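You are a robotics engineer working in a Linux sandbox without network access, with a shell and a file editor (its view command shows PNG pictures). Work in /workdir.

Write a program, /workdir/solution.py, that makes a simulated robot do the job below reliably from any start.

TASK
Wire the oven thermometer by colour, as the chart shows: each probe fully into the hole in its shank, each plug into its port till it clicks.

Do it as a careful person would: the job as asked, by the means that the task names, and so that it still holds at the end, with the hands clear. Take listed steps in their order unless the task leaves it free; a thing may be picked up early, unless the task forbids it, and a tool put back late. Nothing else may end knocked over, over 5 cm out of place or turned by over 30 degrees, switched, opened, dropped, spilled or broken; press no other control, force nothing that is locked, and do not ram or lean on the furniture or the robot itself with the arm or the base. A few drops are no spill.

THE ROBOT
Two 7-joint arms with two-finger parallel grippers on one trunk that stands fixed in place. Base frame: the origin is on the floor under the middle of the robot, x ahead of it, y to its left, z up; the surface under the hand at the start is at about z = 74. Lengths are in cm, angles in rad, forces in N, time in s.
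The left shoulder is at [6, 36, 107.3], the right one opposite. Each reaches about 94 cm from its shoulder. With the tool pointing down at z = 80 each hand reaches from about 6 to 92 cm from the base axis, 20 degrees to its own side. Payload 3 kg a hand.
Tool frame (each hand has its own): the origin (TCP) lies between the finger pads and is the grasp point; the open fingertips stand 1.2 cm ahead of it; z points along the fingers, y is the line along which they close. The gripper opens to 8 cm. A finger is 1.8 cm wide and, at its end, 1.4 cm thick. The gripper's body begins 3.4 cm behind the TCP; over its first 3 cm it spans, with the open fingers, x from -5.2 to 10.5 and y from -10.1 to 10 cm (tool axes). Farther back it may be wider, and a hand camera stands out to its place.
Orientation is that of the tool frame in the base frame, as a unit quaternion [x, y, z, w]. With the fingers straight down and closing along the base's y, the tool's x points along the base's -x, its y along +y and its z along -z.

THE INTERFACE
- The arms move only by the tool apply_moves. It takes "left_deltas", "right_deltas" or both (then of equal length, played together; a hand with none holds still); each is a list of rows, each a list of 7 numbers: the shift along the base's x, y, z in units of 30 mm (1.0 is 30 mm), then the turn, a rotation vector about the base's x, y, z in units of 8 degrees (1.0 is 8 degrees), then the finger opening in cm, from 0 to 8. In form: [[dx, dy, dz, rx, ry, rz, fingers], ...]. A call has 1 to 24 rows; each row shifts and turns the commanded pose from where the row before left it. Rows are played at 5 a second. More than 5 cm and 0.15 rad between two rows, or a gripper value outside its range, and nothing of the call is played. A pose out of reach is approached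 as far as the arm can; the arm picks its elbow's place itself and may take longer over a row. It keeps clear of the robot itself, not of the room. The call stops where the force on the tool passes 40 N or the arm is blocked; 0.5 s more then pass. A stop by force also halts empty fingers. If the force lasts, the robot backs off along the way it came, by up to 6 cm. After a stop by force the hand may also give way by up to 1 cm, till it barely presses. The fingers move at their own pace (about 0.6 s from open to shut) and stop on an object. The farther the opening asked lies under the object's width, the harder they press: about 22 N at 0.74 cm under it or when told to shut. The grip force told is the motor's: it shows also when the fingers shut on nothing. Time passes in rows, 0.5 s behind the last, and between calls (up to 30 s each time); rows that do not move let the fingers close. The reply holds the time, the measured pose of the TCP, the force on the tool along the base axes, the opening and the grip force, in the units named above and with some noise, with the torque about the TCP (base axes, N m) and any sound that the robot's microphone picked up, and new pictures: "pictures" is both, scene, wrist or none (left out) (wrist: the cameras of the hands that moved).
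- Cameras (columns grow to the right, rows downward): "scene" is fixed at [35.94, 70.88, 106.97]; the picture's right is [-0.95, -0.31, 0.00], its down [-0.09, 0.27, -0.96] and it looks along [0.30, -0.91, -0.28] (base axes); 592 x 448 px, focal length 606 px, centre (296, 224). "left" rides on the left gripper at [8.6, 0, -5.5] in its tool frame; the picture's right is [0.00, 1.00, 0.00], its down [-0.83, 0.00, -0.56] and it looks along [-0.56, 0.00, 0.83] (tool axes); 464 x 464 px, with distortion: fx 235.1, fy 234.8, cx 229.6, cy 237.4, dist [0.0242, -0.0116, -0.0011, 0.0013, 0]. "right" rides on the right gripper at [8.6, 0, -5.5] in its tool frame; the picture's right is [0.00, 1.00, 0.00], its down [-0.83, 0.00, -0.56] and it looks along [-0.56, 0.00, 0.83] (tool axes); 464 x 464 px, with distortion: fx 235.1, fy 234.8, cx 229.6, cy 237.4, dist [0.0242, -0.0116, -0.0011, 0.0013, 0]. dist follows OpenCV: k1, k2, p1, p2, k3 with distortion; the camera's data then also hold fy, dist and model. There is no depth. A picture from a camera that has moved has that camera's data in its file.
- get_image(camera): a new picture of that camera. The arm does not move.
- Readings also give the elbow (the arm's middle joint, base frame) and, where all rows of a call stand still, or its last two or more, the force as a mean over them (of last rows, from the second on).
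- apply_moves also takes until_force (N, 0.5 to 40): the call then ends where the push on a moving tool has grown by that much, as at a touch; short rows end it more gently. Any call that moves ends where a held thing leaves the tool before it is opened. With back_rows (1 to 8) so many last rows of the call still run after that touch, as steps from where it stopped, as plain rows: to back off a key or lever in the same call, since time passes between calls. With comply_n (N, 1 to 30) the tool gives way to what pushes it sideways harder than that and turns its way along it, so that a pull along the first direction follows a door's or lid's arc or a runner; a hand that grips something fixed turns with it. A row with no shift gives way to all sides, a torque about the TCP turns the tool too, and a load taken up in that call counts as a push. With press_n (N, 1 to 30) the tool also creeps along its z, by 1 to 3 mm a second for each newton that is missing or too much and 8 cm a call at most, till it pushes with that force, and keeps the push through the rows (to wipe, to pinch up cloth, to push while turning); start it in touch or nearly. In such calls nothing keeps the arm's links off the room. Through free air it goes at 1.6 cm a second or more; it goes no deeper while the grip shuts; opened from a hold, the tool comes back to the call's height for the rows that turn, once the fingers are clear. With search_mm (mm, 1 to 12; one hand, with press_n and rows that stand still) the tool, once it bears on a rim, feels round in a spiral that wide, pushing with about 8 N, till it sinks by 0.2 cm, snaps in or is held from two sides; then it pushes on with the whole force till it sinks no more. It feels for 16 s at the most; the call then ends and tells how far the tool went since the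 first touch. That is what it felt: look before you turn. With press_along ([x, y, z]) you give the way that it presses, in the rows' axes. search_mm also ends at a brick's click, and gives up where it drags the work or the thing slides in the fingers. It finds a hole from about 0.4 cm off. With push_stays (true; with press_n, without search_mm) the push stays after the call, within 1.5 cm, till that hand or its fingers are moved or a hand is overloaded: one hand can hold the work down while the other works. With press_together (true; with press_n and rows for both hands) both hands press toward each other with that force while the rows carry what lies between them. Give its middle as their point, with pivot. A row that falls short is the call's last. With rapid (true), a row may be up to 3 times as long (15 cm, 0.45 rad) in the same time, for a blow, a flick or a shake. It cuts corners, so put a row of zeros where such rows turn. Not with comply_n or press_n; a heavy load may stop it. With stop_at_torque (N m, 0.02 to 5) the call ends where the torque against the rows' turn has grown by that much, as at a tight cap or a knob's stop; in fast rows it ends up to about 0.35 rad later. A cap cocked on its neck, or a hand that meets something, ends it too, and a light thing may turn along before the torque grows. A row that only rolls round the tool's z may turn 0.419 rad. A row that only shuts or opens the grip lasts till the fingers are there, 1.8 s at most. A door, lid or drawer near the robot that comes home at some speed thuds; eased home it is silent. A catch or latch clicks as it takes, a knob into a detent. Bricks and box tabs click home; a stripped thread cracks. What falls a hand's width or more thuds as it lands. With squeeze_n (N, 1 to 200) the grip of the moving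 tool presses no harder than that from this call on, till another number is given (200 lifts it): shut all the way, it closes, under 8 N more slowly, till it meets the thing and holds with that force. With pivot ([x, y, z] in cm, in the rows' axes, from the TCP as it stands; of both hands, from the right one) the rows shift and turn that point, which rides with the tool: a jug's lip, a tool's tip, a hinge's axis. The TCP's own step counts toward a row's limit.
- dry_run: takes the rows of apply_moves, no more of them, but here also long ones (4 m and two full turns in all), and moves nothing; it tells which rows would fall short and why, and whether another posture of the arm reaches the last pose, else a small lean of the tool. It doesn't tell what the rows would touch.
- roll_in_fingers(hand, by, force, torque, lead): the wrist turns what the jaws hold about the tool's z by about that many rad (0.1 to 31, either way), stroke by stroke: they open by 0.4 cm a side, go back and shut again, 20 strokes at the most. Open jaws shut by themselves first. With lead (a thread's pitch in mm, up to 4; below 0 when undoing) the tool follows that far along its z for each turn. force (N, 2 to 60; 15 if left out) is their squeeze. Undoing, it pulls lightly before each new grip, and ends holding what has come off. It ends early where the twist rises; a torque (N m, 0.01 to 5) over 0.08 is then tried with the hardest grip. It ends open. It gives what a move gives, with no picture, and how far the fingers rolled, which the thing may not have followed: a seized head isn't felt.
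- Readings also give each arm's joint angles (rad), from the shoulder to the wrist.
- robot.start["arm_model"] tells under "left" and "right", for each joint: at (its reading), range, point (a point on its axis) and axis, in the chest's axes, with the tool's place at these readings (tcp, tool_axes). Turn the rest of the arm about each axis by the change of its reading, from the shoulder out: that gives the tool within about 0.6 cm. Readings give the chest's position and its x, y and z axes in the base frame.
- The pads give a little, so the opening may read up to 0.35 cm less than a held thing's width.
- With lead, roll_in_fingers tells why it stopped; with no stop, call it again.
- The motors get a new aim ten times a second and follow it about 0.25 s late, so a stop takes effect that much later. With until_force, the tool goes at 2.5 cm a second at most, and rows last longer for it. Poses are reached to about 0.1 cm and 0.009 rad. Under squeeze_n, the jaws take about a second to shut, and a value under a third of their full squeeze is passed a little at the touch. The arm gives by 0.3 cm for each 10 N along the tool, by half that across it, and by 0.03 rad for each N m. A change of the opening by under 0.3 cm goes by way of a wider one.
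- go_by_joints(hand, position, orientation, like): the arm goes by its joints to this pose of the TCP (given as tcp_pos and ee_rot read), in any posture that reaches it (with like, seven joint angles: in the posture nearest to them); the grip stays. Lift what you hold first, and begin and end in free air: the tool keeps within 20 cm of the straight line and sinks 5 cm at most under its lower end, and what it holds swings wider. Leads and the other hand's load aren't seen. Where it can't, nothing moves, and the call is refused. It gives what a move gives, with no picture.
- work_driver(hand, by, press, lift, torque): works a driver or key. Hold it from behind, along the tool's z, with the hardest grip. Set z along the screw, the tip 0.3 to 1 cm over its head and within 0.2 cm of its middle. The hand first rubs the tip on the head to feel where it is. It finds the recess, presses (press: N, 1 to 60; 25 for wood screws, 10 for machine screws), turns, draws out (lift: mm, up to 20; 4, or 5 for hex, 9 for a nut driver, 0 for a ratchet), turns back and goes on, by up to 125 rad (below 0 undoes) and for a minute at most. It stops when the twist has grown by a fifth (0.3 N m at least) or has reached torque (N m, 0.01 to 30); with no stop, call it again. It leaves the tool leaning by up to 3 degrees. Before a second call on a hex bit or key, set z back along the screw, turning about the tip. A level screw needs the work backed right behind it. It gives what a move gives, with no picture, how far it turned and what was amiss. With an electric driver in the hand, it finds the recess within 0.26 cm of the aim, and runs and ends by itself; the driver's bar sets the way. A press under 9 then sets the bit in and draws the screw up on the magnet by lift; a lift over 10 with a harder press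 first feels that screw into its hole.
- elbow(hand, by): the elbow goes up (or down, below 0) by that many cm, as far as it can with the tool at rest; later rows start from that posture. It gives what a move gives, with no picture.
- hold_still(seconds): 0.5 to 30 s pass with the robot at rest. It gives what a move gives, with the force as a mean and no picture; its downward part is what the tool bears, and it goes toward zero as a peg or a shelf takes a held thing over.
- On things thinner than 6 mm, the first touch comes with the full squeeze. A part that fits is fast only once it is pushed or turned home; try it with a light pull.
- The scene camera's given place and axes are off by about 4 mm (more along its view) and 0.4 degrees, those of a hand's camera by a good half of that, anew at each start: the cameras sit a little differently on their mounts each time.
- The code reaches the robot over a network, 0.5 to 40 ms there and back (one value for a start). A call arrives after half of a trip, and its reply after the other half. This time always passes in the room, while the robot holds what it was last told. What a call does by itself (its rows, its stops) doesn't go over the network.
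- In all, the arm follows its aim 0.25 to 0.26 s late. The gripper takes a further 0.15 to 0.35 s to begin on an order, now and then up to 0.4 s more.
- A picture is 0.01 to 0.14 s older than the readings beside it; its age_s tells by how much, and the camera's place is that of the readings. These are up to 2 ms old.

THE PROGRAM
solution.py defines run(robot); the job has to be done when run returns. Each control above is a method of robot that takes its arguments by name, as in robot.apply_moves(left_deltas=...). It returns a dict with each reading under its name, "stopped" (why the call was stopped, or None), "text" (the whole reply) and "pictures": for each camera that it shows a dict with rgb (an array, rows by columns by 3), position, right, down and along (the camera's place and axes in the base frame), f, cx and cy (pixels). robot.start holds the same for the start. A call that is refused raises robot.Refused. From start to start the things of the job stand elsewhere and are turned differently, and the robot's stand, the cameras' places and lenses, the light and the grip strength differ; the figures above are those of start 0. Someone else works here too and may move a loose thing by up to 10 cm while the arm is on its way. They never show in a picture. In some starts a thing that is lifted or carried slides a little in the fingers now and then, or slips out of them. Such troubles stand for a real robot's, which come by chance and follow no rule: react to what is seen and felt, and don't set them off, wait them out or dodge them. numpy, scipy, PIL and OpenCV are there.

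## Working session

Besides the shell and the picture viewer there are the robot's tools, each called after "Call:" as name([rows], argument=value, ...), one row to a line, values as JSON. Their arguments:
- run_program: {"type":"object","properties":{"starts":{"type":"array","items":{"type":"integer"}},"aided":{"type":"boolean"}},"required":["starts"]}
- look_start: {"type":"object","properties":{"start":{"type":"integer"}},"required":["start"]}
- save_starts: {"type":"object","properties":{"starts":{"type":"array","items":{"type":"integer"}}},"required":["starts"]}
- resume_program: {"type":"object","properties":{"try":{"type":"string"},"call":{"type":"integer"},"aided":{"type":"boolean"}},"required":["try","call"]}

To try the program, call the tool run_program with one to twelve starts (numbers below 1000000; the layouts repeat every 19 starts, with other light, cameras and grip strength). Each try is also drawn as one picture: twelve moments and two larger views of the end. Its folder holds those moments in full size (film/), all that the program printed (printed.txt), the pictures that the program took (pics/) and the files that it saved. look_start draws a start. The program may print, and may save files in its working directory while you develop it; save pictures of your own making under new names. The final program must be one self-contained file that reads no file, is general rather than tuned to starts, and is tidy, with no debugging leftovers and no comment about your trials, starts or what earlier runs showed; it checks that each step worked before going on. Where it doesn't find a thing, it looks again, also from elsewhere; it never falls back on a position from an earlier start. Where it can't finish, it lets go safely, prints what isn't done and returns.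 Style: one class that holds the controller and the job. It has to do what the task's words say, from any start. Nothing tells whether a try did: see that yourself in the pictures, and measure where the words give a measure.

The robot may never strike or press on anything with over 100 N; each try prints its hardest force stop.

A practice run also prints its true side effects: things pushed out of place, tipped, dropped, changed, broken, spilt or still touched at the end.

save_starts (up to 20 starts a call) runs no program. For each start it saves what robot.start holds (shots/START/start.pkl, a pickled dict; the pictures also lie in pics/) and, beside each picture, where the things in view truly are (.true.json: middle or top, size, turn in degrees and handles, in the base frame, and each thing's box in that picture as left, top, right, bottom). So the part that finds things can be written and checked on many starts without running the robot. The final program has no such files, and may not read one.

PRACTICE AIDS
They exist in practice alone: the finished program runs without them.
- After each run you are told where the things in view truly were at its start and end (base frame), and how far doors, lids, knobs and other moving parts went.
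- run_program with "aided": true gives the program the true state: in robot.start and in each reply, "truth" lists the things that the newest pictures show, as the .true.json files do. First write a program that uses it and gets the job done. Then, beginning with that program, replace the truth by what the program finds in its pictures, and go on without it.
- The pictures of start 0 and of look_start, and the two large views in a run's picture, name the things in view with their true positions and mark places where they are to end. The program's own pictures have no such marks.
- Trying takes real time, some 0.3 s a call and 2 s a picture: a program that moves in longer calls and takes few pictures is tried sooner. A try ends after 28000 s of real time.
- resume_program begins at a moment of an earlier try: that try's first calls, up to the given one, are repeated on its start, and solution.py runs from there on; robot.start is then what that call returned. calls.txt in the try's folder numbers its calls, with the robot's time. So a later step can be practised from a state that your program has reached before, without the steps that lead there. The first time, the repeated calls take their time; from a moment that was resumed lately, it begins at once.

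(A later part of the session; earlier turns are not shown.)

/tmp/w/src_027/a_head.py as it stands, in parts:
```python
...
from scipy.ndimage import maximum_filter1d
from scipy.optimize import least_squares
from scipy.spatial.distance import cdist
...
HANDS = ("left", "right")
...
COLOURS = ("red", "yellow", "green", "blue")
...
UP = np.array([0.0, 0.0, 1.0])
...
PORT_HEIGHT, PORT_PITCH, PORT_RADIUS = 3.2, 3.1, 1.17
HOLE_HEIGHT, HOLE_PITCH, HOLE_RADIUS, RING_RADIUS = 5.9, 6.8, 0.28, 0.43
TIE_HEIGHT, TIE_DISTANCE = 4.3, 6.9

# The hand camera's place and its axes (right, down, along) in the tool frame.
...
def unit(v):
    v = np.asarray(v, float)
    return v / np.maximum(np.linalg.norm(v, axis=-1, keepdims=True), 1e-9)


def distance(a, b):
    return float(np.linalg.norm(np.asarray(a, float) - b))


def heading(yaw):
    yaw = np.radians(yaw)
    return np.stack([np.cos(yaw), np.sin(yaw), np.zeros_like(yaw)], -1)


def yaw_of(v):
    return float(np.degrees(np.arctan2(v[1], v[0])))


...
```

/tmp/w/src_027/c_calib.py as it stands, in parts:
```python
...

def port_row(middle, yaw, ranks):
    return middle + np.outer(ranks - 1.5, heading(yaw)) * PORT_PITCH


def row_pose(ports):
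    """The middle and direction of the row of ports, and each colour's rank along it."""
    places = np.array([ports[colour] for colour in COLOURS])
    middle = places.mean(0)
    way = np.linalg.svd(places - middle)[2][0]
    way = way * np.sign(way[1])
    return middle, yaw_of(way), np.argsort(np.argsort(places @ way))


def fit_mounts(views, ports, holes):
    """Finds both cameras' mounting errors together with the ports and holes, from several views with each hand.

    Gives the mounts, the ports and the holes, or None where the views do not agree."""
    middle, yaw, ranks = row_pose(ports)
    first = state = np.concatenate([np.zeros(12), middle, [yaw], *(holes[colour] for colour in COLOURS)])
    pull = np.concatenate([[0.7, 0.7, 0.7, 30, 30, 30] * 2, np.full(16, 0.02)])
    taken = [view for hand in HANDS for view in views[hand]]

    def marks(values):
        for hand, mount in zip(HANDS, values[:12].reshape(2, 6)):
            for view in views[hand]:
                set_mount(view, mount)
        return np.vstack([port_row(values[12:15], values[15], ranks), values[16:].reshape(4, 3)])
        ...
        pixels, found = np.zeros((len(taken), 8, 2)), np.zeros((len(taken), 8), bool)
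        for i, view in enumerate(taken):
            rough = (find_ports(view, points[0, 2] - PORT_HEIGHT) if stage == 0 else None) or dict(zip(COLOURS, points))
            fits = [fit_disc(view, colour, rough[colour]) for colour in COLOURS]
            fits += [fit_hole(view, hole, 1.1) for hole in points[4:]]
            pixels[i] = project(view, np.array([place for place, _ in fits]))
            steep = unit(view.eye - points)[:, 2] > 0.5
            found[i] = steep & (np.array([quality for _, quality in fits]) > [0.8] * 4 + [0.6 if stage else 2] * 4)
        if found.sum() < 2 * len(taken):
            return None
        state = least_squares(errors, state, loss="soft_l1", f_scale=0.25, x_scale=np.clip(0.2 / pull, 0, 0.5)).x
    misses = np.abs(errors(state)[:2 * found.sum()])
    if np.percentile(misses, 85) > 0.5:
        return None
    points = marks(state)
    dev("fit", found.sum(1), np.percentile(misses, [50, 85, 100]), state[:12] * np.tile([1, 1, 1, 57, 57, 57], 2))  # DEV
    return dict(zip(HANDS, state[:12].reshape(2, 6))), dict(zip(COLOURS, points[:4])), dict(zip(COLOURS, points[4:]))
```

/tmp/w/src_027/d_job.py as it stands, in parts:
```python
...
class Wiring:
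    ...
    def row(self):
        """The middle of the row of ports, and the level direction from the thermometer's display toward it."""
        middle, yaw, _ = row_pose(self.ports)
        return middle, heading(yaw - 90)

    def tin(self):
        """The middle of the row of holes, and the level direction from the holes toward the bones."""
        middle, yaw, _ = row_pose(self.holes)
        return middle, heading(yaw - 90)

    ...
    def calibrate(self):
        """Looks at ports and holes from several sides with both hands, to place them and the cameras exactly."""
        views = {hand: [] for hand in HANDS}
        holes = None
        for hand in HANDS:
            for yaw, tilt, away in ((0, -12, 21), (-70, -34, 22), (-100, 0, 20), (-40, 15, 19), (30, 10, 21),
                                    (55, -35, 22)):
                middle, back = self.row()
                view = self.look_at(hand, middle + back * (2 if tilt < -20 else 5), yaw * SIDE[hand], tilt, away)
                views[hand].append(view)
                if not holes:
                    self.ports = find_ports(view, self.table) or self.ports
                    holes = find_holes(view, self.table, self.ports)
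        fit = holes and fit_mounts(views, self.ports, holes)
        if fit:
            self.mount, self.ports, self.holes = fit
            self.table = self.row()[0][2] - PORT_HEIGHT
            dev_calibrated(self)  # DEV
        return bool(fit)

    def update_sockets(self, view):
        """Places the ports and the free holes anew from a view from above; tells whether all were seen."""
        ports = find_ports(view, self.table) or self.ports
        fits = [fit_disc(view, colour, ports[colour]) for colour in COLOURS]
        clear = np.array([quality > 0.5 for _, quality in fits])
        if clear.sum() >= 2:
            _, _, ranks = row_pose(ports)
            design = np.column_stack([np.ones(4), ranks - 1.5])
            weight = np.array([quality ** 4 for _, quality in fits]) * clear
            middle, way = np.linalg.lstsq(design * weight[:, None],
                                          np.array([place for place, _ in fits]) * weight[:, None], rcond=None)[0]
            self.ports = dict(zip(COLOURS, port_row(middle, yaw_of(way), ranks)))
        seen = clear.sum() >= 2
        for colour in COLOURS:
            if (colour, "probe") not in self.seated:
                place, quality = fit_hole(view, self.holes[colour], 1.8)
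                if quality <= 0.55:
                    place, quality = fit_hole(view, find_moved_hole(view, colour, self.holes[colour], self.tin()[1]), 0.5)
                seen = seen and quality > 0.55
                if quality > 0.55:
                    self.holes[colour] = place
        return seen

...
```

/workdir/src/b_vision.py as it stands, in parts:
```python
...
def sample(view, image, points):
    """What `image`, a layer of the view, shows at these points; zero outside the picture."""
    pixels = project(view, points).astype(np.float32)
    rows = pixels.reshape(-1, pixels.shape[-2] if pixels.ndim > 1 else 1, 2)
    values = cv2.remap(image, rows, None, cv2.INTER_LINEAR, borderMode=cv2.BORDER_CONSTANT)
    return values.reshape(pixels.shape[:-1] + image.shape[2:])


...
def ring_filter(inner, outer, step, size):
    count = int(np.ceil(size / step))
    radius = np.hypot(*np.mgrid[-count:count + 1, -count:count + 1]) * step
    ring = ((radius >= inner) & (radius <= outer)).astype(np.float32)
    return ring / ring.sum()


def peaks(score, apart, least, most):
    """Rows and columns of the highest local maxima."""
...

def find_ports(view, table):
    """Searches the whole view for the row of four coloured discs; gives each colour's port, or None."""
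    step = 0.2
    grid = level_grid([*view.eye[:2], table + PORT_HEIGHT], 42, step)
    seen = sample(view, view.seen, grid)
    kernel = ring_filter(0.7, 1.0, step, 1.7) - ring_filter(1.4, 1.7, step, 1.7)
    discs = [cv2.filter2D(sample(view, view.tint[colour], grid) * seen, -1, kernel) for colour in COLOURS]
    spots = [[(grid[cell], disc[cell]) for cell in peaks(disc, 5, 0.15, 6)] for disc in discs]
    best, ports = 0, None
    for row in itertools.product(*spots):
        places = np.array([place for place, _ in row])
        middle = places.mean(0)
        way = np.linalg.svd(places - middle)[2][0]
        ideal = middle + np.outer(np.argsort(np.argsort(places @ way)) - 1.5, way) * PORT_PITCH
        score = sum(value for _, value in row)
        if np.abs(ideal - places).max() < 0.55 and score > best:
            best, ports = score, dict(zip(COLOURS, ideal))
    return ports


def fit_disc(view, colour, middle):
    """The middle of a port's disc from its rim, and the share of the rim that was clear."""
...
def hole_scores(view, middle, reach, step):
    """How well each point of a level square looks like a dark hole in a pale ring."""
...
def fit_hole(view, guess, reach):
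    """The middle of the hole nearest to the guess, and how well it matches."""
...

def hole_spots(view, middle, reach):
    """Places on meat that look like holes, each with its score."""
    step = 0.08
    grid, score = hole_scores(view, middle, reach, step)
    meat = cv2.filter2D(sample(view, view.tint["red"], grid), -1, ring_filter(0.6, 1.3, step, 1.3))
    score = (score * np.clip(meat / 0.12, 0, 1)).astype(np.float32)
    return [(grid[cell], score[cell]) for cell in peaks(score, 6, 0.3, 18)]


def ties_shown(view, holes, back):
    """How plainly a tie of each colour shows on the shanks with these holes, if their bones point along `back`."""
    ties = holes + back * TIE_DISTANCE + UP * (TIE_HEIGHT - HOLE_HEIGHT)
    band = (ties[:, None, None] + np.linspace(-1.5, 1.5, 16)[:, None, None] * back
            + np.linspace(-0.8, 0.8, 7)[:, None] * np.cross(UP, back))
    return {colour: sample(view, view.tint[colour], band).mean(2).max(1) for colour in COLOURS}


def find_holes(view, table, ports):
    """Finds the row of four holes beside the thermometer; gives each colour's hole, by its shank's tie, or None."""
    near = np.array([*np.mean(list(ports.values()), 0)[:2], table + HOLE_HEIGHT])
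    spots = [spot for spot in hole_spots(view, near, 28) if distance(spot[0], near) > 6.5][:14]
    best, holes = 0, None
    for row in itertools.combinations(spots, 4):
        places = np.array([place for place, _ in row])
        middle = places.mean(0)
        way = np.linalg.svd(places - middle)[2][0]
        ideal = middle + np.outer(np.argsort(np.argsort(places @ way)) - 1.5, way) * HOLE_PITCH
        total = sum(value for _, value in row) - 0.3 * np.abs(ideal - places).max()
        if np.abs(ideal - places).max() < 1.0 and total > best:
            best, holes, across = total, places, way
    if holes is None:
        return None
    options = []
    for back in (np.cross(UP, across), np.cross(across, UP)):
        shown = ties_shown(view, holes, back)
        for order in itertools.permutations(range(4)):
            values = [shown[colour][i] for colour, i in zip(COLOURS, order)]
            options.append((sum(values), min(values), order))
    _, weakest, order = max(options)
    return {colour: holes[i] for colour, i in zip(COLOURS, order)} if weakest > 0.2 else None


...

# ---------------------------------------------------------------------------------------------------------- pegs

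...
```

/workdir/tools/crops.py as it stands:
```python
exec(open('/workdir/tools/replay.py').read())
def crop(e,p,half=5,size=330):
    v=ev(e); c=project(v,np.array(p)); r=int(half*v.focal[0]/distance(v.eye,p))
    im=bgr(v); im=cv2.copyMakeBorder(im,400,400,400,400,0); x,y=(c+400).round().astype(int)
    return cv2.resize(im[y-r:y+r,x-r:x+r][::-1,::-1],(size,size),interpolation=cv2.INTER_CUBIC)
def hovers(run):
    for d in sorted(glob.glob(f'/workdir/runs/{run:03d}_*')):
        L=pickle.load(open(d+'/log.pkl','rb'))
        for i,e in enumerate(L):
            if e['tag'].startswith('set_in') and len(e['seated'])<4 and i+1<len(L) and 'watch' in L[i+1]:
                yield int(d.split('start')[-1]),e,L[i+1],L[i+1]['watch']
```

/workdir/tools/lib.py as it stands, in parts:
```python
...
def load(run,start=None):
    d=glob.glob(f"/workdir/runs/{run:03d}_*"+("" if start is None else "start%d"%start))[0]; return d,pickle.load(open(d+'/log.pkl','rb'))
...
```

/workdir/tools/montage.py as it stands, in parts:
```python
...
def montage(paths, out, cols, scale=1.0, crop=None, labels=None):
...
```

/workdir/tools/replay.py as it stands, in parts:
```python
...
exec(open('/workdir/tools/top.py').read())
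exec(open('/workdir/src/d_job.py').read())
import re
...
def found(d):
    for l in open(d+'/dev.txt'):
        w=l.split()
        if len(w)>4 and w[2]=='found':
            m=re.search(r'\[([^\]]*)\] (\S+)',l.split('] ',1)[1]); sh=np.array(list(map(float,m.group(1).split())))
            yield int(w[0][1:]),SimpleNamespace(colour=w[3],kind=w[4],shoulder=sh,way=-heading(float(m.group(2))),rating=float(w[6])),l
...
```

```bash
cd /workdir && grep -l MOVED runs/*/dev.txt | while read f; do echo $f; grep MOVED $f | head -4; done | head -70; grep -h -i "someone\|moved by" runs/*/printed.txt runs/*/calls.txt | head
```

```text
runs/008_start0/dev.txt
[216 366s] MOVED yellow tomato half [-6.6  6.8  0. ]
[221 372s] MOVED yellow tomato half [ 6.6 -6.8  0. ]
[221 372s] MOVED yellow tomato half [-6.6  6.8  0. ]
runs/008_start1/dev.txt
[209 355s] MOVED yellow tomato half [-6.6  6.8  0. ]
[214 361s] MOVED yellow tomato half [ 6.6 -6.8  0. ]
[214 361s] MOVED yellow tomato half [-6.6  6.8  0. ]
runs/008_start10/dev.txt
[165 288s] MOVED yellow-tied lamb shank [-0.5 -0.4  0. ]
[177 310s] MOVED yellow tomato half [-6.6  6.8  0. ]
[182 316s] MOVED yellow tomato half [ 6.6 -6.8  0. ]
[182 316s] MOVED yellow tomato half [-6.6  6.8  0. ]
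runs/008_start12/dev.txt
[204 348s] MOVED red-tied lamb shank [-1.2 -1.6 -0.3]
runs/008_start14/dev.txt
[79 172s] MOVED yellow-tied lamb shank [1.7 2.4 0.2]
[117 260s] MOVED red-tied lamb shank [ 0.7 -0.8  0. ]
[117 260s] MOVED yellow-tied lamb shank [ 0.7 -0.5 -0.3]
[247 473s] MOVED yellow tomato half [-6.6  6.8  0. ]
runs/008_start15/dev.txt
[81 151s] MOVED yellow tomato half [-6.6  6.8  0. ]
[86 157s] MOVED yellow tomato half [ 6.6 -6.8  0. ]
[86 157s] MOVED yellow tomato half [-6.6  6.8  0. ]
[110 197s] MOVED yellow tomato half [ 6.6 -6.8  0. ]
runs/008_start3/dev.txt
[186 322s] MOVED red-tied lamb shank [-2.2 -0.8  0. ]
[198 345s] MOVED red-tied lamb shank [ 2.7  2.  -0.1]
[226 398s] MOVED red-tied lamb shank [-2.6  0.9  0.3]
[252 437s] MOVED yellow tomato half [-6.6  6.8  0. ]
runs/008_start4/dev.txt
[71 127s] MOVED goat cheese round [6.7 0.  0. ]
[76 134s] MOVED goat cheese round [-6.7  0.   0. ]
[76 134s] MOVED goat cheese round [6.7 0.  0. ]
[208 356s] MOVED goat cheese round [-6.7  0.   0. ]
runs/008_start5/dev.txt
[59 108s] MOVED goat cheese round [6.7 0.  0. ]
[71 130s] MOVED goat cheese round [-6.7  0.   0. ]
runs/008_start7/dev.txt
[189 323s] MOVED yellow tomato half [-6.6  6.8  0. ]
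[194 329s] MOVED yellow tomato half [ 6.6 -6.8  0. ]
[194 329s] MOVED yellow tomato half [-6.6  6.8  0. ]
runs/008_start9/dev.txt
[72 131s] MOVED goat cheese round [6.7 0.  0. ]
[84 153s] MOVED goat cheese round [-6.7  0.   0. ]
[238 404s] MOVED goat cheese round [6.7 0.  0. ]
[243 409s] MOVED goat cheese round [-6.7  0.   0. ]
runs/009_start11/dev.txt
[214 376s] MOVED red-tied lamb shank [-2.2  0.6  0. ]
runs/009_start14/dev.txt
[74 146s] MOVED yellow-tied lamb shank [ 1.3 -1.4 -0.4]
runs/010_start11/dev.txt
[516 940s] MOVED oven thermometer [-1.9  4.9  2.8]
[528 965s] MOVED oven thermometer [ 3.9 -1.4 -1.3]
[608 1104s] MOVED oven thermometer [-2.8 -2.7 -1.5]
runs/011_start11/dev.txt
[92 167s] MOVED red-tied lamb shank [ 0.6  1.5 -0.3]
runs/017_start32/dev.txt
[99 172s] MOVED red-tied lamb shank [-2.1 -0.8  0. ]
[109 188s] MOVED red-tied lamb shank [0.1 1.5 0. ]
[323 578s] MOVED green-tied lamb shank [-0.7 -2.1 -0.2]
runs/023_start32/dev.txt
[13 570s] MOVED green-tied lamb shank [-0.2 -2.2 -0.4]
runs/024_start37/dev.txt
[267 475s] MOVED red-tied lamb shank [-2.   0.4  0. ]
runs/024_start70/dev.txt
[329 581s] MOVED green-tied lamb shank [-0.6 -2.1 -0.2]
runs/027_start58/dev.txt
[256 442s] MOVED blue-tied lamb shank [0.3 0.8 0. ]
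runs/027_start77/dev.txt
```

```bash
cd /workdir && cat > /tmp/w/cal_cache.py <<'E'
exec(open('/workdir/tools/crops.py').read())
out={}
for run in (8,10,11,17,24,27):
    for d in sorted(glob.glob(f'/workdir/runs/{run:03d}_*')):
        L=pickle.load(open(d+'/log.pkl','rb'))
        E=[e for e in L if 'calibrate' in e['tag']][:12]
        first=next(e for e in L if e['holes'])
        T={}
        for e in E:
            for t in e['truth'] or []: T.setdefault(t['name'],t)
        for e in E: e['truth']=None; e['lying']=None
        mounts={h:[x for x in L if x['cam']==h][-1]['mount'] for h in HANDS}
        out[d.split('/')[-1]]=(E,first['holes'],first['ports'],mounts,T)
pickle.dump(out,open('/tmp/w/cal.pkl','wb'))
for k,(E,H,P,M,T) in out.items():
    print(k,''.join(c[0] for c in sorted(COLOURS,key=lambda c:-H[c][1])),''.join(c[0] for c in sorted(COLOURS,key=lambda c:-P[c][1])),end=' | ')
E
python3 /tmp/w/cal_cache.py; nproc; free -g
```

```text
008_start0 rygb rygb | 008_start1 rygb rygb | 008_start10 rygb rygb | 008_start11 rygb rygb | 008_start12 rygb rygb | 008_start14 rygb rygb | 008_start15 rygb rygb | 008_start3 rygb rygb | 008_start4 rygb rygb | 008_start5 rygb rygb | 008_start7 rygb rygb | 008_start9 rygb rygb | 010_start11 rygb rygb | 010_start12 rygb rygb | 010_start14 rygb rygb | 010_start2 rygb rygb | 010_start3 rygb rygb | 010_start9 rygb rygb | 011_start0 rygb rygb | 011_start10 rygb rygb | 011_start11 rygb rygb | 011_start14 rygb rygb | 011_start15 rygb rygb | 011_start16 rygb rygb | 011_start17 rygb rygb | 011_start18 rygb rygb | 011_start2 rygb rygb | 011_start3 rygb rygb | 011_start5 rygb rygb | 011_start6 rygb rygb | 017_start19 rygb rygb | 017_start20 rygb rygb | 017_start21 rygb rygb | 017_start22 rygb rygb | 017_start23 rygb rygb | 017_start26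 rygb rygb | 017_start27 rygb rygb | 017_start28 rygb rygb | 017_start30 rygb rygb | 017_start31 rygb rygb | 017_start32 rygb rygb | 017_start33 rygb rygb | 024_start24 rygb rygb | 024_start25 rygb rygb | 024_start29 rygb rygb | 024_start34 rygb rygb | 024_start35 rygb rygb | 024_start36 rygb rygb | 024_start37 rygb rygb | 024_start38 rygb rygb | 024_start39 rygb rygb | 024_start41 rygb rygb | 024_start51 rygb rygb | 024_start70 rygb rygb | 027_start108 rygb rygb | 027_start40 rygb rygb | 027_start45 rygb rygb | 027_start49 rygb rygb | 027_start50 rygb rygb | 027_start52 rygb rygb | 027_start54 rygb rygb | 027_start56 rygb rygb | 027_start58 rygb rygb | 027_start60 rygb rygb | 027_start77 rygb rygb | 027_start89 rygb rygb | 2
               total        used        free      shared  buff/cache   available
Mem:               3           0           1           0           2           3
Swap:              0           0           0
```

```bash
cd /workdir && cat > /tmp/w/t1.py <<'E'
exec(open('/workdir/tools/crops.py').read())
C=pickle.load(open('/tmp/w/cal.pkl','rb'))
def ties2(view, holes, back):
    ties = holes + back * TIE_DISTANCE + UP * (TIE_HEIGHT - HOLE_HEIGHT)
    band = (ties[:, None, None] + np.linspace(-1.5, 1.5, 16)[:, None, None] * back
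            + np.linspace(-0.6, 0.6, 5)[:, None] * np.cross(UP, back))
    return np.array([np.ptp(sample(view, view.tint[colour], band).mean(2),axis=1)*(sample(view,view.seen,band).min((1,2))>.5) for colour in COLOURS]), (sample(view,view.seen,band).min((1,2))>.5)
D=[];O=[];single=[]
true=[];false=[]
for k,(E,H,P,M,T) in C.items():
    if k=='027_start54': H['red']=np.array([72.35,10.06,79.93])
    V=[vw(e['pic'],e['read'],e['cam'],M[e['cam']]) for e in E]
    holes=np.array([H[c] for c in COLOURS]); back=heading(row_pose(H)[1]-90)
    R=[ties2(v,holes,back) for v in V]
    S=sum(r[0] for r in R)/np.maximum(sum(r[1] for r in R),1)
    D.append(S)
    if k[:3] in('027','024'):
      for e in E:
        v=ev(e); near=np.array([*np.mean(list(P.values()),0)[:2],79.9])
        for p,s in hole_spots(v,near,28):
            if distance(p,near)>6.5: (true if np.linalg.norm(holes-p,axis=1).min()<1.2 and s>0.45 else false).append(s)
D=np.array(D); print('mean\n',D.mean(0)); print('min\n',D.min(0)); print('max\n',D.max(0))
print(np.percentile(true,[1,5,25,50]),np.sort(false)[-12:],len(true),len(false))
E
python3 /tmp/w/t1.py
```

```text
mean
 [[0.81 0.48 0.46 0.38]
 [0.   0.83 0.01 0.  ]
 [0.   0.   0.74 0.  ]
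 [0.11 0.13 0.14 0.57]]
min
 [[0.42 0.36 0.31 0.23]
 [0.   0.45 0.   0.  ]
 [0.   0.   0.64 0.  ]
 [0.02 0.07 0.09 0.38]]
max
 [[0.94 0.62 0.63 0.66]
 [0.   0.9  0.09 0.  ]
 [0.01 0.01 0.83 0.01]
 [0.19 0.2  0.2  0.75]]
[0.49 0.56 0.71 0.79] [0.46 0.46 0.46 0.46 0.46 0.46 0.46 0.47 0.48 0.48 0.49 0.5 ] 1093 3885
```

```bash
cd /workdir && python3 - <<'E'
import re
p='src/b_vision.py'; s=open(p).read()
a=s.index('def hole_spots('); b=s.index('# ---------------------------------------------------------------------------------------------------------- pegs')
s=s[:a]+'''def hole_spots(view, middle, reach):
    """The holes that the view shows in meat around this place, the plainest first."""
    step = 0.08
    grid, score = hole_scores(view, middle, reach, step)
    meat = cv2.filter2D(sample(view, view.tint["red"], grid), -1, ring_filter(0.6, 1.3, step, 1.3))
    return [grid[cell] for cell in peaks((score * np.clip(meat / 0.12, 0, 1)).astype(np.float32), 6, HOLE_MATCH, 10)]


def find_holes(view, table, ports):
    """The places of the four holes in their row beside the thermometer, or None."""
    near = np.array([*np.mean(list(ports.values()), 0)[:2], table + HOLE_HEIGHT])
    spots = [spot for spot in hole_spots(view, near, 28) if distance(spot, near) > 6.5]
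    rows = (np.array(row) for row in itertools.combinations(spots, 4))
    return next((row for row in rows if np.abs(even_row(row, HOLE_PITCH) - row).max() < 1.0), None)


def ties_shown(view, holes, back):
    """For each colour and each of these holes: how plainly such a tie shows on its shank, with the bone along `back`."""
    ties = holes + back * TIE_DISTANCE + UP * (TIE_HEIGHT - HOLE_HEIGHT)
    band = (ties[:, None, None] + np.linspace(-1.5, 1.5, 16)[:, None, None] * back
            + np.linspace(-0.6, 0.6, 5)[:, None] * np.cross(UP, back))
    shown = [np.ptp(sample(view, view.tint[colour], band).mean(2), axis=1) for colour in COLOURS]
    return np.array(shown) * (sample(view, view.seen, band).min((1, 2)) > 0.5)


def name_holes(views, holes):
    """Gives each colour its hole, by the ties that these views show on the shanks."""
    back = heading(row_pose(holes)[1] - 90)
    shown = sum(ties_shown(view, holes, back) for view in views)
    return dict(zip(COLOURS, holes[linear_sum_assignment(shown, maximize=True)[1]]))


def find_moved_hole(view, colour, holes, back):
    """Searches around a hole's old place for one that is none of the others; of several, takes that with its tie."""
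    spots = [spot for spot in hole_spots(view, holes[colour], 13)
             if all(distance(spot, holes[other]) > 2 for other in COLOURS if other != colour)]
    ways = heading(yaw_of(back) + np.arange(-24.0, 25, 8))
    return max(spots, default=holes[colour],
               key=lambda spot: max(ties_shown(view, spot[None], way)[COLOURS.index(colour), 0] for way in ways))


'''+s[b:]
old=s[s.index('        places = np.array([place for place, _ in row])\n        middle = places.mean(0)'):s.index('        score = sum(value for _, value in row)')]
s=s.replace(old,'        places = np.array([place for place, _ in row])\n        ideal = even_row(places, PORT_PITCH)\n')
s=s.replace('def find_ports(view, table):','''def row_pose(places):
    """The middle and direction of a row of four places, and the rank of each along it."""
    middle = places.mean(0)
    way = np.linalg.svd(places - middle)[2][0]
    way = way if way[1] > 0 else -way
    return middle, yaw_of(way), np.argsort(np.argsort(places @ way))


def row_places(middle, yaw, ranks, pitch=PORT_PITCH):
    return middle + np.outer(ranks - 1.5, heading(yaw)) * pitch


def by_colour(places):
    return np.array([places[colour] for colour in COLOURS])


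def find_ports(view, table):''')
s=s.replace('ideal = even_row(places, PORT_PITCH)','ideal = row_places(*row_pose(places))').replace('even_row(row, HOLE_PITCH)','row_places(*row_pose(row), HOLE_PITCH)')
open(p,'w').write(s)
p='src/a_head.py'; s=open(p).read()
s=s.replace('from scipy.optimize import least_squares','from scipy.optimize import least_squares, linear_sum_assignment')
s=s.replace('TIE_HEIGHT, TIE_DISTANCE = 4.3, 6.9','TIE_HEIGHT, TIE_DISTANCE = 4.3, 6.9\nHOLE_MATCH = 0.55')
open(p,'w').write(s)
p='src/c_calib.py'; s=open(p).read()
s=s[:s.index('def port_row')]+s[s.index('def fit_mounts'):]
s=s.replace('row_pose(ports)','row_pose(by_colour(ports))').replace('port_row(','row_places(').replace('*(holes[colour] for colour in COLOURS)','*by_colour(holes)')
s=s.replace('if found.sum() < 2 * len(taken):','if found.sum() < 2 * len(taken) or stage and found.sum(0).min() < 3:')
open(p,'w').write(s)
p='src/d_job.py'; s=open(p).read()
s=s.replace('row_pose(self.ports)','row_pose(by_colour(self.ports))').replace('row_pose(self.holes)','row_pose(by_colour(self.holes))').replace('row_pose(ports)','row_pose(by_colour(ports))').replace('port_row(','row_places(')
s=s.replace('''                if not holes:
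''','''                if holes is None:
''').replace('fit = holes and fit_mounts(views, self.ports, holes)','fit = holes is not None and fit_mounts(views, self.ports, name_holes(sum(views.values(), []), holes))')
s=s.replace('''                if quality <= 0.55:
                    place, quality = fit_hole(view, find_moved_hole(view, colour, self.holes[colour], self.tin()[1]), 0.5)
                seen = seen and quality > 0.55
                if quality > 0.55:
''','''                if quality <= HOLE_MATCH:
                    place, quality = fit_hole(view, find_moved_hole(view, colour, self.holes, self.tin()[1]), 0.5)
                seen = seen and quality > HOLE_MATCH
                if quality > HOLE_MATCH:
''')
open(p,'w').write(s)
E
cat > /tmp/w/t2.py <<'E'
exec(open('/workdir/tools/crops.py').read())
C=pickle.load(open('/tmp/w/cal.pkl','rb'))
for k,(E,H,P,M,T) in list(C.items())[-40:]:
    views={h:[] for h in HANDS}; holes=None; ports=E[0]['ports']; n=0
    for e in E:
        v=ev(e); views[e['cam']].append(v)
        if holes is None:
            ports=find_ports(v,74.0) or ports; holes=find_holes(v,74.0,ports); n+=1
    fit=fit_mounts(views,ports,name_holes(sum(views.values(),[]),holes))
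    print(k[4:],n,fit and '%.2f %.2f'%(np.abs(by_colour(fit[2])-by_colour(H)).max(),np.abs(by_colour(fit[1])-by_colour(P)).max()),end=' | ')
E
python3 /tmp/w/t2.py
```

```text
start2 1 0.00 0.00 | start3 2 1.73 0.00 | start5 1 0.00 0.00 | start6 2 0.00 0.00 | start19 1 0.00 0.00 | start20 1 0.00 0.00 | start21 1 0.00 0.00 | start22 1 0.00 0.00 | start23 1 0.00 0.00 | start26 7 0.00 0.00 | start27 1 0.00 0.00 | start28 1 0.00 0.00 | start30 2 0.00 0.00 | start31 1 0.00 0.00 | start32 1 0.00 0.00 | start33 1 0.00 0.00 | start24 1 0.00 0.00 | start25 1 0.00 0.00 | start29 1 0.00 0.00 | start34 1 None | start35 1 0.00 0.00 | start36 2 0.00 0.00 | start37 1 0.00 0.00 | start38 1 0.00 0.00 | start39 1 0.00 0.00 | start41 2 0.00 0.00 | start51 1 0.00 0.00 | start70 1 0.00 0.00 | start108 1 0.00 0.00 | start40 1 0.00 0.00 | start45 2 0.00 0.00 | start49 2 0.00 0.00 | start50 1 0.00 0.00 | start52 1 0.00 0.00 | start54 2 1.92 0.00 | start56 1 0.00 0.00 | start58 1 0.00 0.00 | start60 2 0.00 0.00 | start77 1 0.00 0.00 | start89 1 None | 
```

```bash
cd /workdir && python3 tools/brief.py 27 58 110 | cut -c1-900; python3 tools/brief.py 27 77 110 | cut -c1-900
```

```text
== 027_start58
table 73.99
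 33:rr 0.99 took1.12 C17/-45/5 T- W26/115/5 fit0.81/0.69/0.66 p+0.3b3.10 sock0.85/0.02 aim0.10 met1.41 push(0.04,3.64,2N) e2 105s] 
 62:yr 0.96 reloc1.13 L2 74:yr 1.00 took1.14 C17/21/19 T1.1 C17/39/0 T1.4 <[87 156s] shed ((1.10 21.48) (1.20 39.48))> <[87 156s] no watcher> fitNone p-0.2b2.81 sock0.88/0.03 aim0.03 met-0.11 C17/39/0 T1.4 <[95 164s] no watcher> fitNone p-0.2b2.84 sock0.87/0.02 aim0.07 met-0.11 C17/39/0 T1.4 <[104 174s] no watcher> fitNone p-0.2b2.84 sock0.87/0.04 aim0.06 met-0.08 C17/39/0 T1.4 <[113 183s] no watcher> fitNone p-0.2b2.81 sock0.89/0.02 aim0.09 met-0.11 sear(0.25,-0.06,8N) 221s] FAILED  False False
 132:yr 0.98 took1.22 C17/21/19 T1.1 C17/39/0 T1.5 <[145 254s] shed ((1.10 21.47) (1.30 39.47))> <[145 254s] no watcher> fitNone p-0.1b3.01 sock0.89/0.09 aim0.08 met1.36 push(0.04,3.63,2N) e1 268s] 
 depth 167:br 0.70 reloc1.10 L2 179:br 0.79 took1.12 C17/45/5 T2.3 W26/115/5 fit0.74/0.37/1.37 p+1.0b2.94 sock0.88/0.04 aim0.06 met0.11 C17/45/0 T- W26/115/5 fit0.74/0.37/0.63 p+1.2b3.01 sock0.85/0.01 aim0.10 met1.35 push(0.04,3.61,1N) e1 371s] 
219:gr 0.97 took1.12 C17/4/19 T- W29/102/6 fit0.69/0.55/-0.51 p+0.1b3.02 sock0.86/0.01 aim0.04 met1.31 push(0.09,3.37,3N) <[240 417s] short right ([74.75  3.09 82.06] 4.79 45.07) ([74.75  3.17 82.99] 4.77 45.48) (0.88 0.99 -0.52 1.52> push(0.04,3.56,19N) e19 e11 e11 425s] FAILED e True False
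<[253 436s] uncover yellow ((right green))> <[256 442s] MOVED blue-tied lamb shank [0.3 0.8 0. ]> reloc1.14 L2  275:yl 0.99 took1.26 C11/-62/5 T2.8 W26/115/6 fit0.60/0.54/1.38 p+0.2b1.86 sock1.00/0.03 aim0.01 met0.17 sear(0.04,1.44,1N) e1 516s] 
 303:rl 0.91 took1.15 C11/-62/5 T- W26/115/6 fit0.60/0.62/1.14 p+0.5b1.88 sock1.00/0.04 aim0.03 met0.09 sear(0.07,1.39,2N) e1 565s] 
 335:gl 0.97 took1.14 C11/62/5 T- W26/115/6 fit0.57/0.55/1.72 p+0.1b1.78 sock1.00/0.03 aim0.08 met0.14 sear(0.04,1.35,2N) e1 616s] 
361:bl 0.80 took1.17 C11/62/5 T- W26/115/6 fit0.65/0.36/2.09 p+0.5b1.84 sock1.00/0.08 aim0.03 met0.15 sear(0.10,1.42,1N) e1 659s] 
<[385 662s] review ((blue probe))> <[388 670s] review ((blue probe))> <[391 677s] review ((blue probe))> <[394 684s] review ((blue probe))> <[397 692s] review ((blue probe))> <[400 700s] review ((blue probe))> sock0.32/1.12 <[403 708s] end cpu 20.87>
== 027_start77
table 74.02
 33:rr 0.99 took1.13 C17/-45/5 T- W26/115/4 fit0.80/0.63/1.42 p+1.2b2.99 sock0.84/0.03 aim0.02 met1.41 push(0.01,3.64,2N) e1 104s] 
 60:yr 0.93 reloc1.11 L2 72:yr 1.00 took1.13 C17/21/19 T1.2 W29/78/4 fit0.65/0.48/0.76 p+0.2b3.09 sock0.88/0.04 aim0.03 met0.16 C17/21/0 T1.2 C17/39/0 T1.4 <[98 173s] shed ((1.10 21.37) (1.30 39.37))> <[98 173s] no watcher> fitNone p+0.2b3.13 sock0.90/0.05 aim0.14 met1.42 push(0.04,3.67,1N) e1 188s] 
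 depth 120:br 0.73 reloc1.14 L2 132:br 0.88 took1.12 C17/45/5 T- W26/115/5 <[146 258s] short left ([ 52.    40.64 101.02] 0 0) ([ 51.53  40.29 101.19] -0.11 -0.11) (1.04 -0.42 -1.10 2.43> fit0.75/0.41/1.10 p+0.7b3.04 sock0.80/0.05 aim0.10 met1.39 push(0.11,3.60,3N) e1 273s] 
159:gr 0.99 took1.12 C17/4/19 T- W29/102/6 fit0.67/0.53/-0.04 p-0.1b3.01 sock0.80/0.03 aim0.04 met0.19 C17/4/0 T- W29/102/6 fit0.69/0.55/-0.45 p-0.2b2.96 sock0.83/0.05 aim0.03 met1.42 push(0.09,3.36,1N) <[193 340s] short right ([74.68  3.05 81.98] 4.50 45.34) ([74.69  3.06 83.05] 4.36 45.44) (0.89 0.99 -0.53 1.53> push(0.06,3.43,18N) e20 e11 e8 349s] FAILED e True False
<[206 360s] uncover yellow ((right green))> <[209 367s] MOVED blue-tied lamb shank [0.1 0.6 0. ]> reloc1.11 L2  228:yl 0.97 took1.25 C11/-62/5 T- W26/115/6 fit0.59/0.51/3.95 p+1.9b1.92 sock1.00/0.05 aim0.04 met0.50 push(0.03,1.37,-0N) e3 e2 440s] 
 258:rl 0.99 took1.13 C11/-62/5 T- W26/115/6 fit0.60/0.63/2.49 p+0.8b1.85 sock1.00/0.07 aim0.08 met0.29 sear(0.05,1.45,1N) e1 486s] 
 289:gl 0.99 took1.15 C11/62/5 T- W26/115/6 fit0.57/0.54/-2.74 p-1.1b1.87 sock1.00/0.04 aim0.09 met0.03 sear(0.24,1.40,0N) e2 537s] 
315:bl 0.86 took1.13 C11/62/5 T- W26/115/6 fit0.68/0.37/1.62 p+0.3b1.78 sock1.00/0.10 aim0.08 met0.18 sear(0.04,1.38,-0N) e2 580s] 
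<[339 584s] review ((blue probe))> <[342 591s] review ((blue probe))> <[345 598s] review ((blue probe))> <[348 605s] review ((blue probe))> <[351 613s] review ((blue probe))> <[354 621s] review ((blue probe))> sock0.23/1.70 <[357 629s] end cpu 18.33>
```

```bash
cd /workdir && python3 -c "
exec(open('tools/crops.py').read())
d,L=load(27,77)
print([(e['call'],e['tag'][:14]) for e in L if 140<e['call']<235])
ims=[];lab=[]
for e in L:
    if 155<=e['call']<=212 and 'take' not in e['tag']:
        ims.append(bgr(ev(e))[::-1,::-1].copy()); lab.append(f\"{e['call']} {e['cam'][0]} {e['tag'][:18]}\")
montage(ims,'view/a.png',4,1.0,None,labels=lab)
"
cat > /tmp/w/t3.py <<'E'
exec(open('/workdir/tools/crops.py').read())
C=pickle.load(open('/tmp/w/cal.pkl','rb'))
for k in ('024_start34','027_start89'):
    E,H,P,M,T=C[k]
    v=ev(E[0]); holes=find_holes(v,74.0,find_ports(v,74.0)); print(holes[:,:2].ravel(), by_colour(H)[:,:2].ravel())
    print(name_holes([ev(e) for e in E],holes))
    for e in E:
        v=vw(e['pic'],e['read'],e['cam'],M[e['cam']])
        print([ (round(fit_hole(v,h,1.1)[1],2), round(unit(v.eye-h)[2],2)) for h in by_colour(H)], [round(fit_disc(v,c,P[c])[1],2) for c in COLOURS])
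E
python3 /tmp/w/t3.py | sed 's/np.float64//g'
```

```text
[(142, 'shed_cord<set_'), (145, 'side_view<set_'), (157, 'look_at<search'), (159, 'inspect<sight'), (164, 'take<fetch'), (169, 'shed_cord<set_'), (172, 'side_view<set_'), (182, 'shed_cord<set_'), (185, 'side_view<set_'), (204, 'look_at<check_'), (206, 'look_at<uncove'), (209, 'look_at<search'), (211, 'inspect<sight'), (224, 'look_at<uncove'), (226, 'look_at<search'), (228, 'inspect<sight'), (233, 'take<fetch')]
[67.02 21.99 67.02  8.31 67.02 15.19 67.02  1.51] [66.95 21.92 66.94 15.11 66.94  8.31 66.93  1.51]
{'red': array([67.02, 21.99, 79.9 ]), 'yellow': array([67.02, 15.19, 79.9 ]), 'green': array([67.02,  8.31, 79.9 ]), 'blue': array([67.02,  1.51, 79.9 ])}
[(0.9, (0.72)), (0.86, (0.81)), (0.83, (0.83)), (0.8, (0.77))] [1.0, 1.0, 0.72, 1.0]
[(0.92, (0.76)), (0.88, (0.87)), (0.85, (0.91)), (0.85, (0.87))] [1.0, 1.0, 0.72, 1.0]
[(0.09, (0.94)), (0.87, (0.93)), (0.87, (0.79)), (0.86, (0.64))] [1.0, 1.0, 0.63, 1.0]
[(0.88, (0.56)), (0.85, (0.56)), (0.77, (0.51)), (0.71, (0.43))] [1.0, 1.0, 0.63, 1.0]
[(0.79, (0.48)), (0.82, (0.56)), (0.77, (0.61)), (0.84, (0.62))] [1.0, 1.0, 0.8, 1.0]
[(0.87, (0.84)), (0.86, (0.92)), (0.87, (0.91)), (0.87, (0.82))] [1.0, 1.0, 0.72, 1.0]
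[(0.9, (0.72)), (0.85, (0.8)), (0.86, (0.82)), (0.82, (0.76))] [1.0, 1.0, 0.72, 1.0]
[(0.91, (0.71)), (0.87, (0.81)), (0.86, (0.87)), (0.86, (0.85))] [1.0, 1.0, 0.73, 1.0]
[(0.85, (0.58)), (0.9, (0.71)), (0.88, (0.87)), (0.85, (0.95))] [1.0, 1.0, 0.77, 1.0]
[(0.77, (0.41)), (0.8, (0.48)), (0.83, (0.55)), (0.87, (0.58))] [1.0, 0.88, 0.83, 1.0]
[(0.86, (0.61)), (0.84, (0.63)), (0.79, (0.59)), (0.76, (0.53))] [1.0, 1.0, 0.68, 1.0]
[(0.91, (0.76)), (0.88, (0.87)), (0.85, (0.93)), (0.85, (0.89))] [1.0, 1.0, 0.72, 1.0]
[76.23  4.31 76.23 -9.37 76.23 -2.49 76.23 11.19] [76.22 11.28 76.21  4.47 76.22 -2.33 76.22 -9.13]
{'red': array([76.23, 11.19, 79.9 ]), 'yellow': array([76.23,  4.31, 79.9 ]), 'green': array([76.23, -2.49, 79.9 ]), 'blue': array([76.23, -9.37, 79.9 ])}
[(0.63, (0.78)), (0.82, (0.83)), (0.78, (0.8)), (0.76, (0.71))] [1.0, 1.0, 1.0, 1.0]
[(0.66, (0.88)), (0.79, (0.9)), (0.78, (0.84)), (0.82, (0.73))] [1.0, 0.0, 1.0, 1.0]
[(0.61, (0.97)), (0.85, (0.86)), (0.89, (0.7)), (0.84, (0.56))] [1.0, 0.62, 1.0, 1.0]
[(0.56, (0.61)), (0.69, (0.57)), (0.59, (0.49)), (0.73, (0.41))] [1.0, 0.58, 1.0, 1.0]
[(0.71, (0.55)), (0.81, (0.62)), (0.75, (0.65)), (0.63, (0.62))] [1.0, 0.0, 1.0, 1.0]
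[(0.67, (0.91)), (0.87, (0.94)), (0.85, (0.87)), (0.86, (0.76))] [1.0, 1.0, 1.0, 1.0]
[(0.6, (0.75)), (0.77, (0.8)), (0.7, (0.77)), (0.65, (0.69))] [1.0, 0.4, 1.0, 1.0]
[(0.63, (0.73)), (0.84, (0.82)), (0.81, (0.87)), (0.76, (0.83))] [1.0, 0.0, 1.0, 1.0]
[(0.64, (0.67)), (0.87, (0.82)), (0.89, (0.95)), (0.0, (0.94))] [1.0, 0.0, 1.0, 1.0]
[(0.47, (0.47)), (0.73, (0.55)), (0.76, (0.61)), (0.41, (0.6))] [1.0, 0.0, 1.0, 1.0]
[(0.56, (0.65)), (0.64, (0.64)), (0.57, (0.57)), (0.51, (0.49))] [1.0, 0.0, 1.0, 1.0]
[(0.71, (0.85)), (0.86, (0.93)), (0.82, (0.93)), (0.84, (0.85))] [1.0, 0.0, 1.0, 1.0]
```

View /workdir/view/a.png

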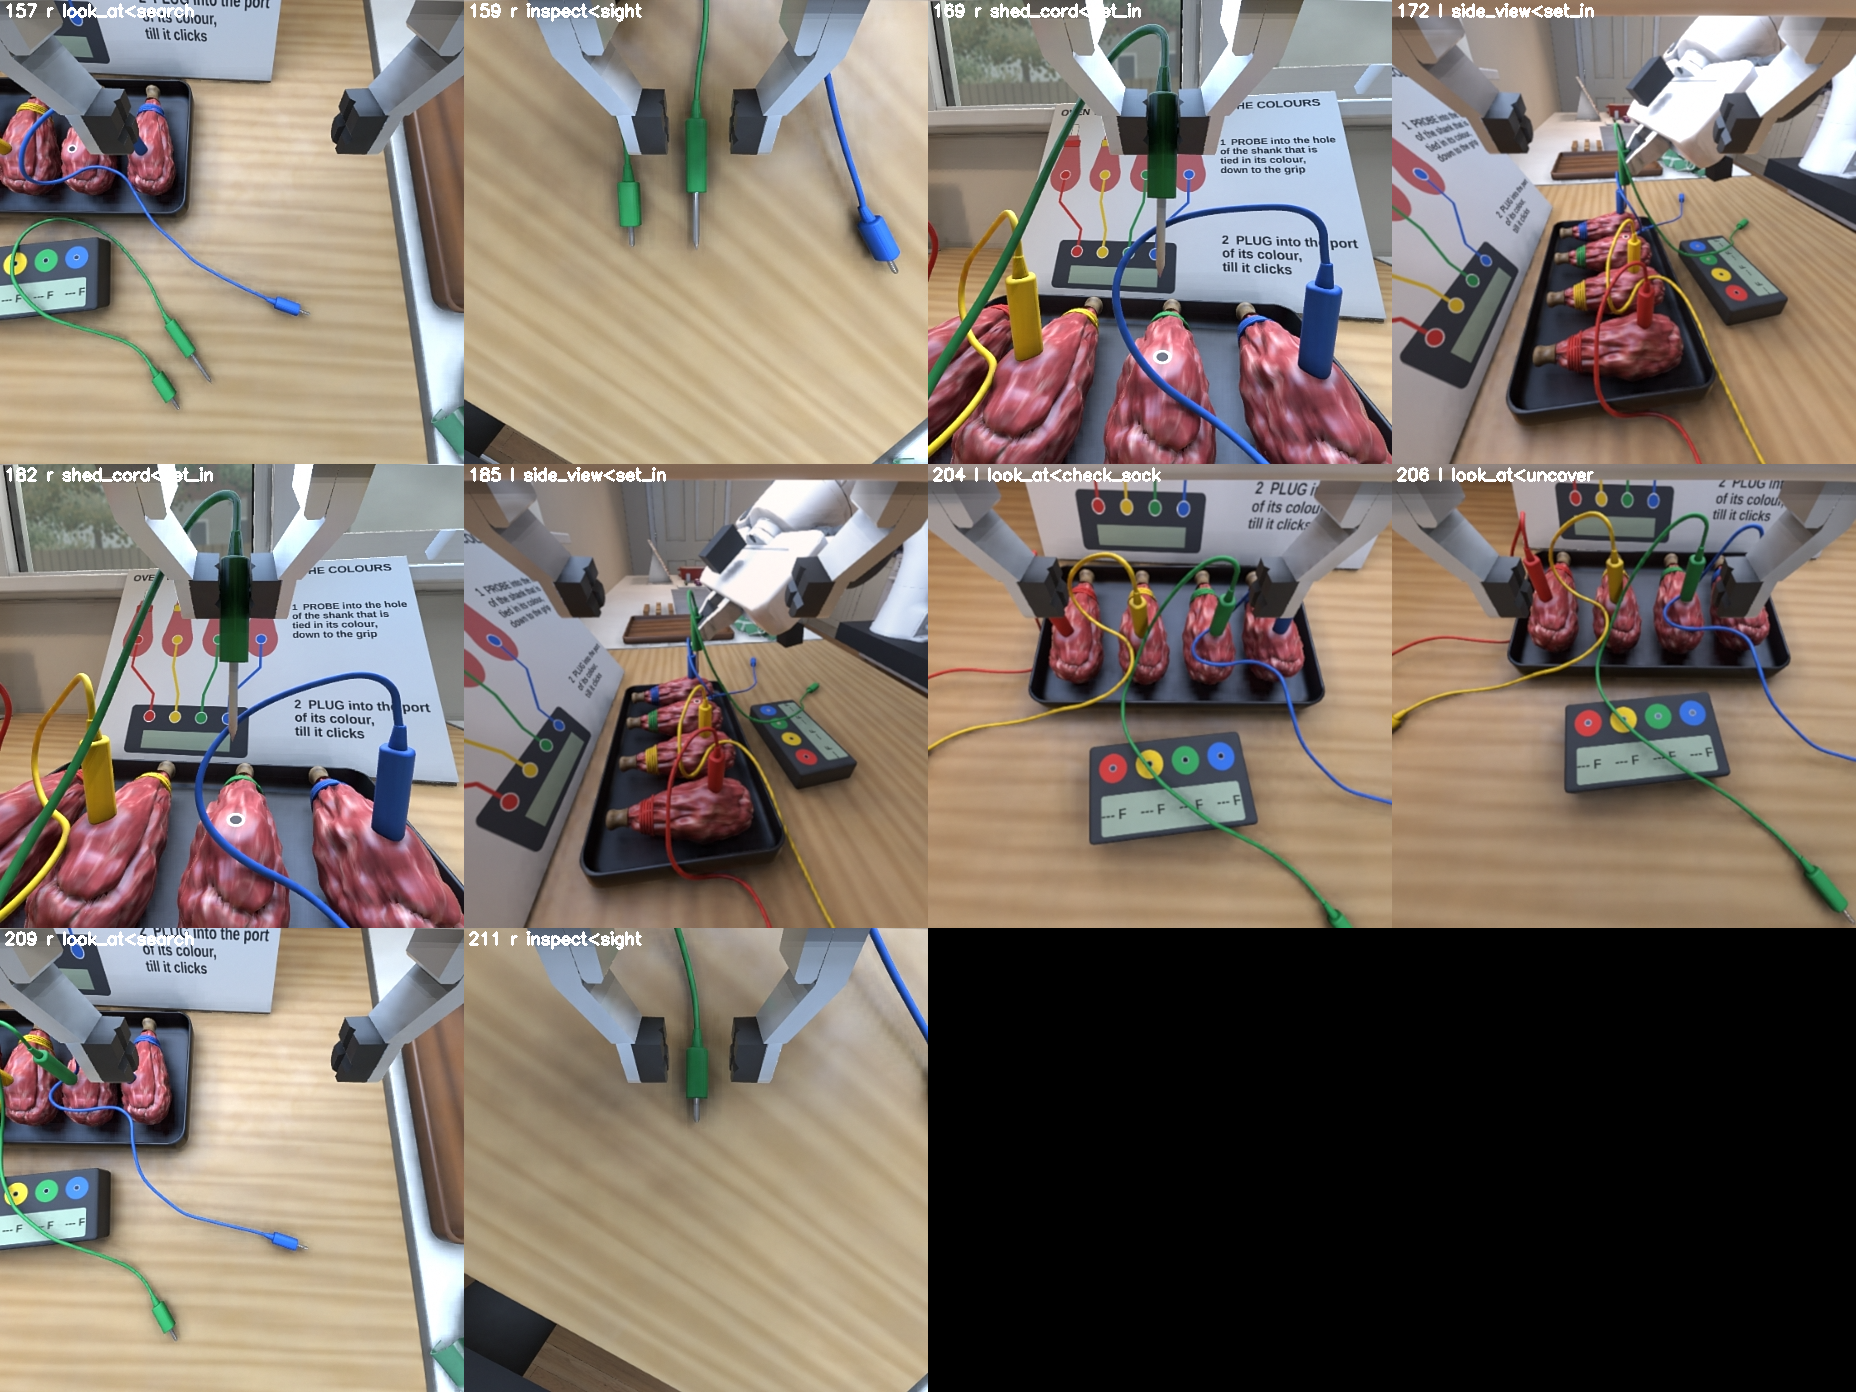

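```bash
cd /workdir && cat > /tmp/w/t4.py <<'E'
exec(open('/workdir/tools/crops.py').read())
out=[]
for run in (11,17,24,27):
    for d in sorted(glob.glob(f'/workdir/runs/{run:03d}_*')):
        L=pickle.load(open(d+'/log.pkl','rb')); done=set(); final={}
        for e in L:
            for t in e['truth'] or []:
                if 'centre' in t: final[t['name']]=t
        for e in L:
            if (e['tag'].startswith('set_in') or e['tag'].startswith('shed')):
                S=e['seated']; c='yellow' if e['cam']=='left' else 'green'; o='red' if c=='yellow' else 'blue'
                if (o,'probe') in S and (c,'probe') not in S and c not in done:
                    done.add(c); e['truth']=None; e['lying']=None
                    out.append((d.split('/')[-1],c,e,final[c+' probe']['centre'][2]))
pickle.dump(out,open('/tmp/w/inner.pkl','wb'))
for col in ('green','yellow'):
    ims=[];lab=[]
    for n,c,e,z in out:
        if c==col:
            ims.append(crop(e,e['holes'][c]+UP*2.5,6.5,190)); s=int(n.split('start')[1]); lab.append(f"{n[1:3]} s{s} L{s%19} {z}")
    o=np.argsort([int(l.split()[2][1:]) for l in lab],kind='stable')
    montage([ims[i] for i in o],f'/workdir/view/{col[0]}.png',10,1.0,None,labels=[lab[i] for i in o])
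E
python3 /tmp/w/t4.py
```

```text
(no output)
```

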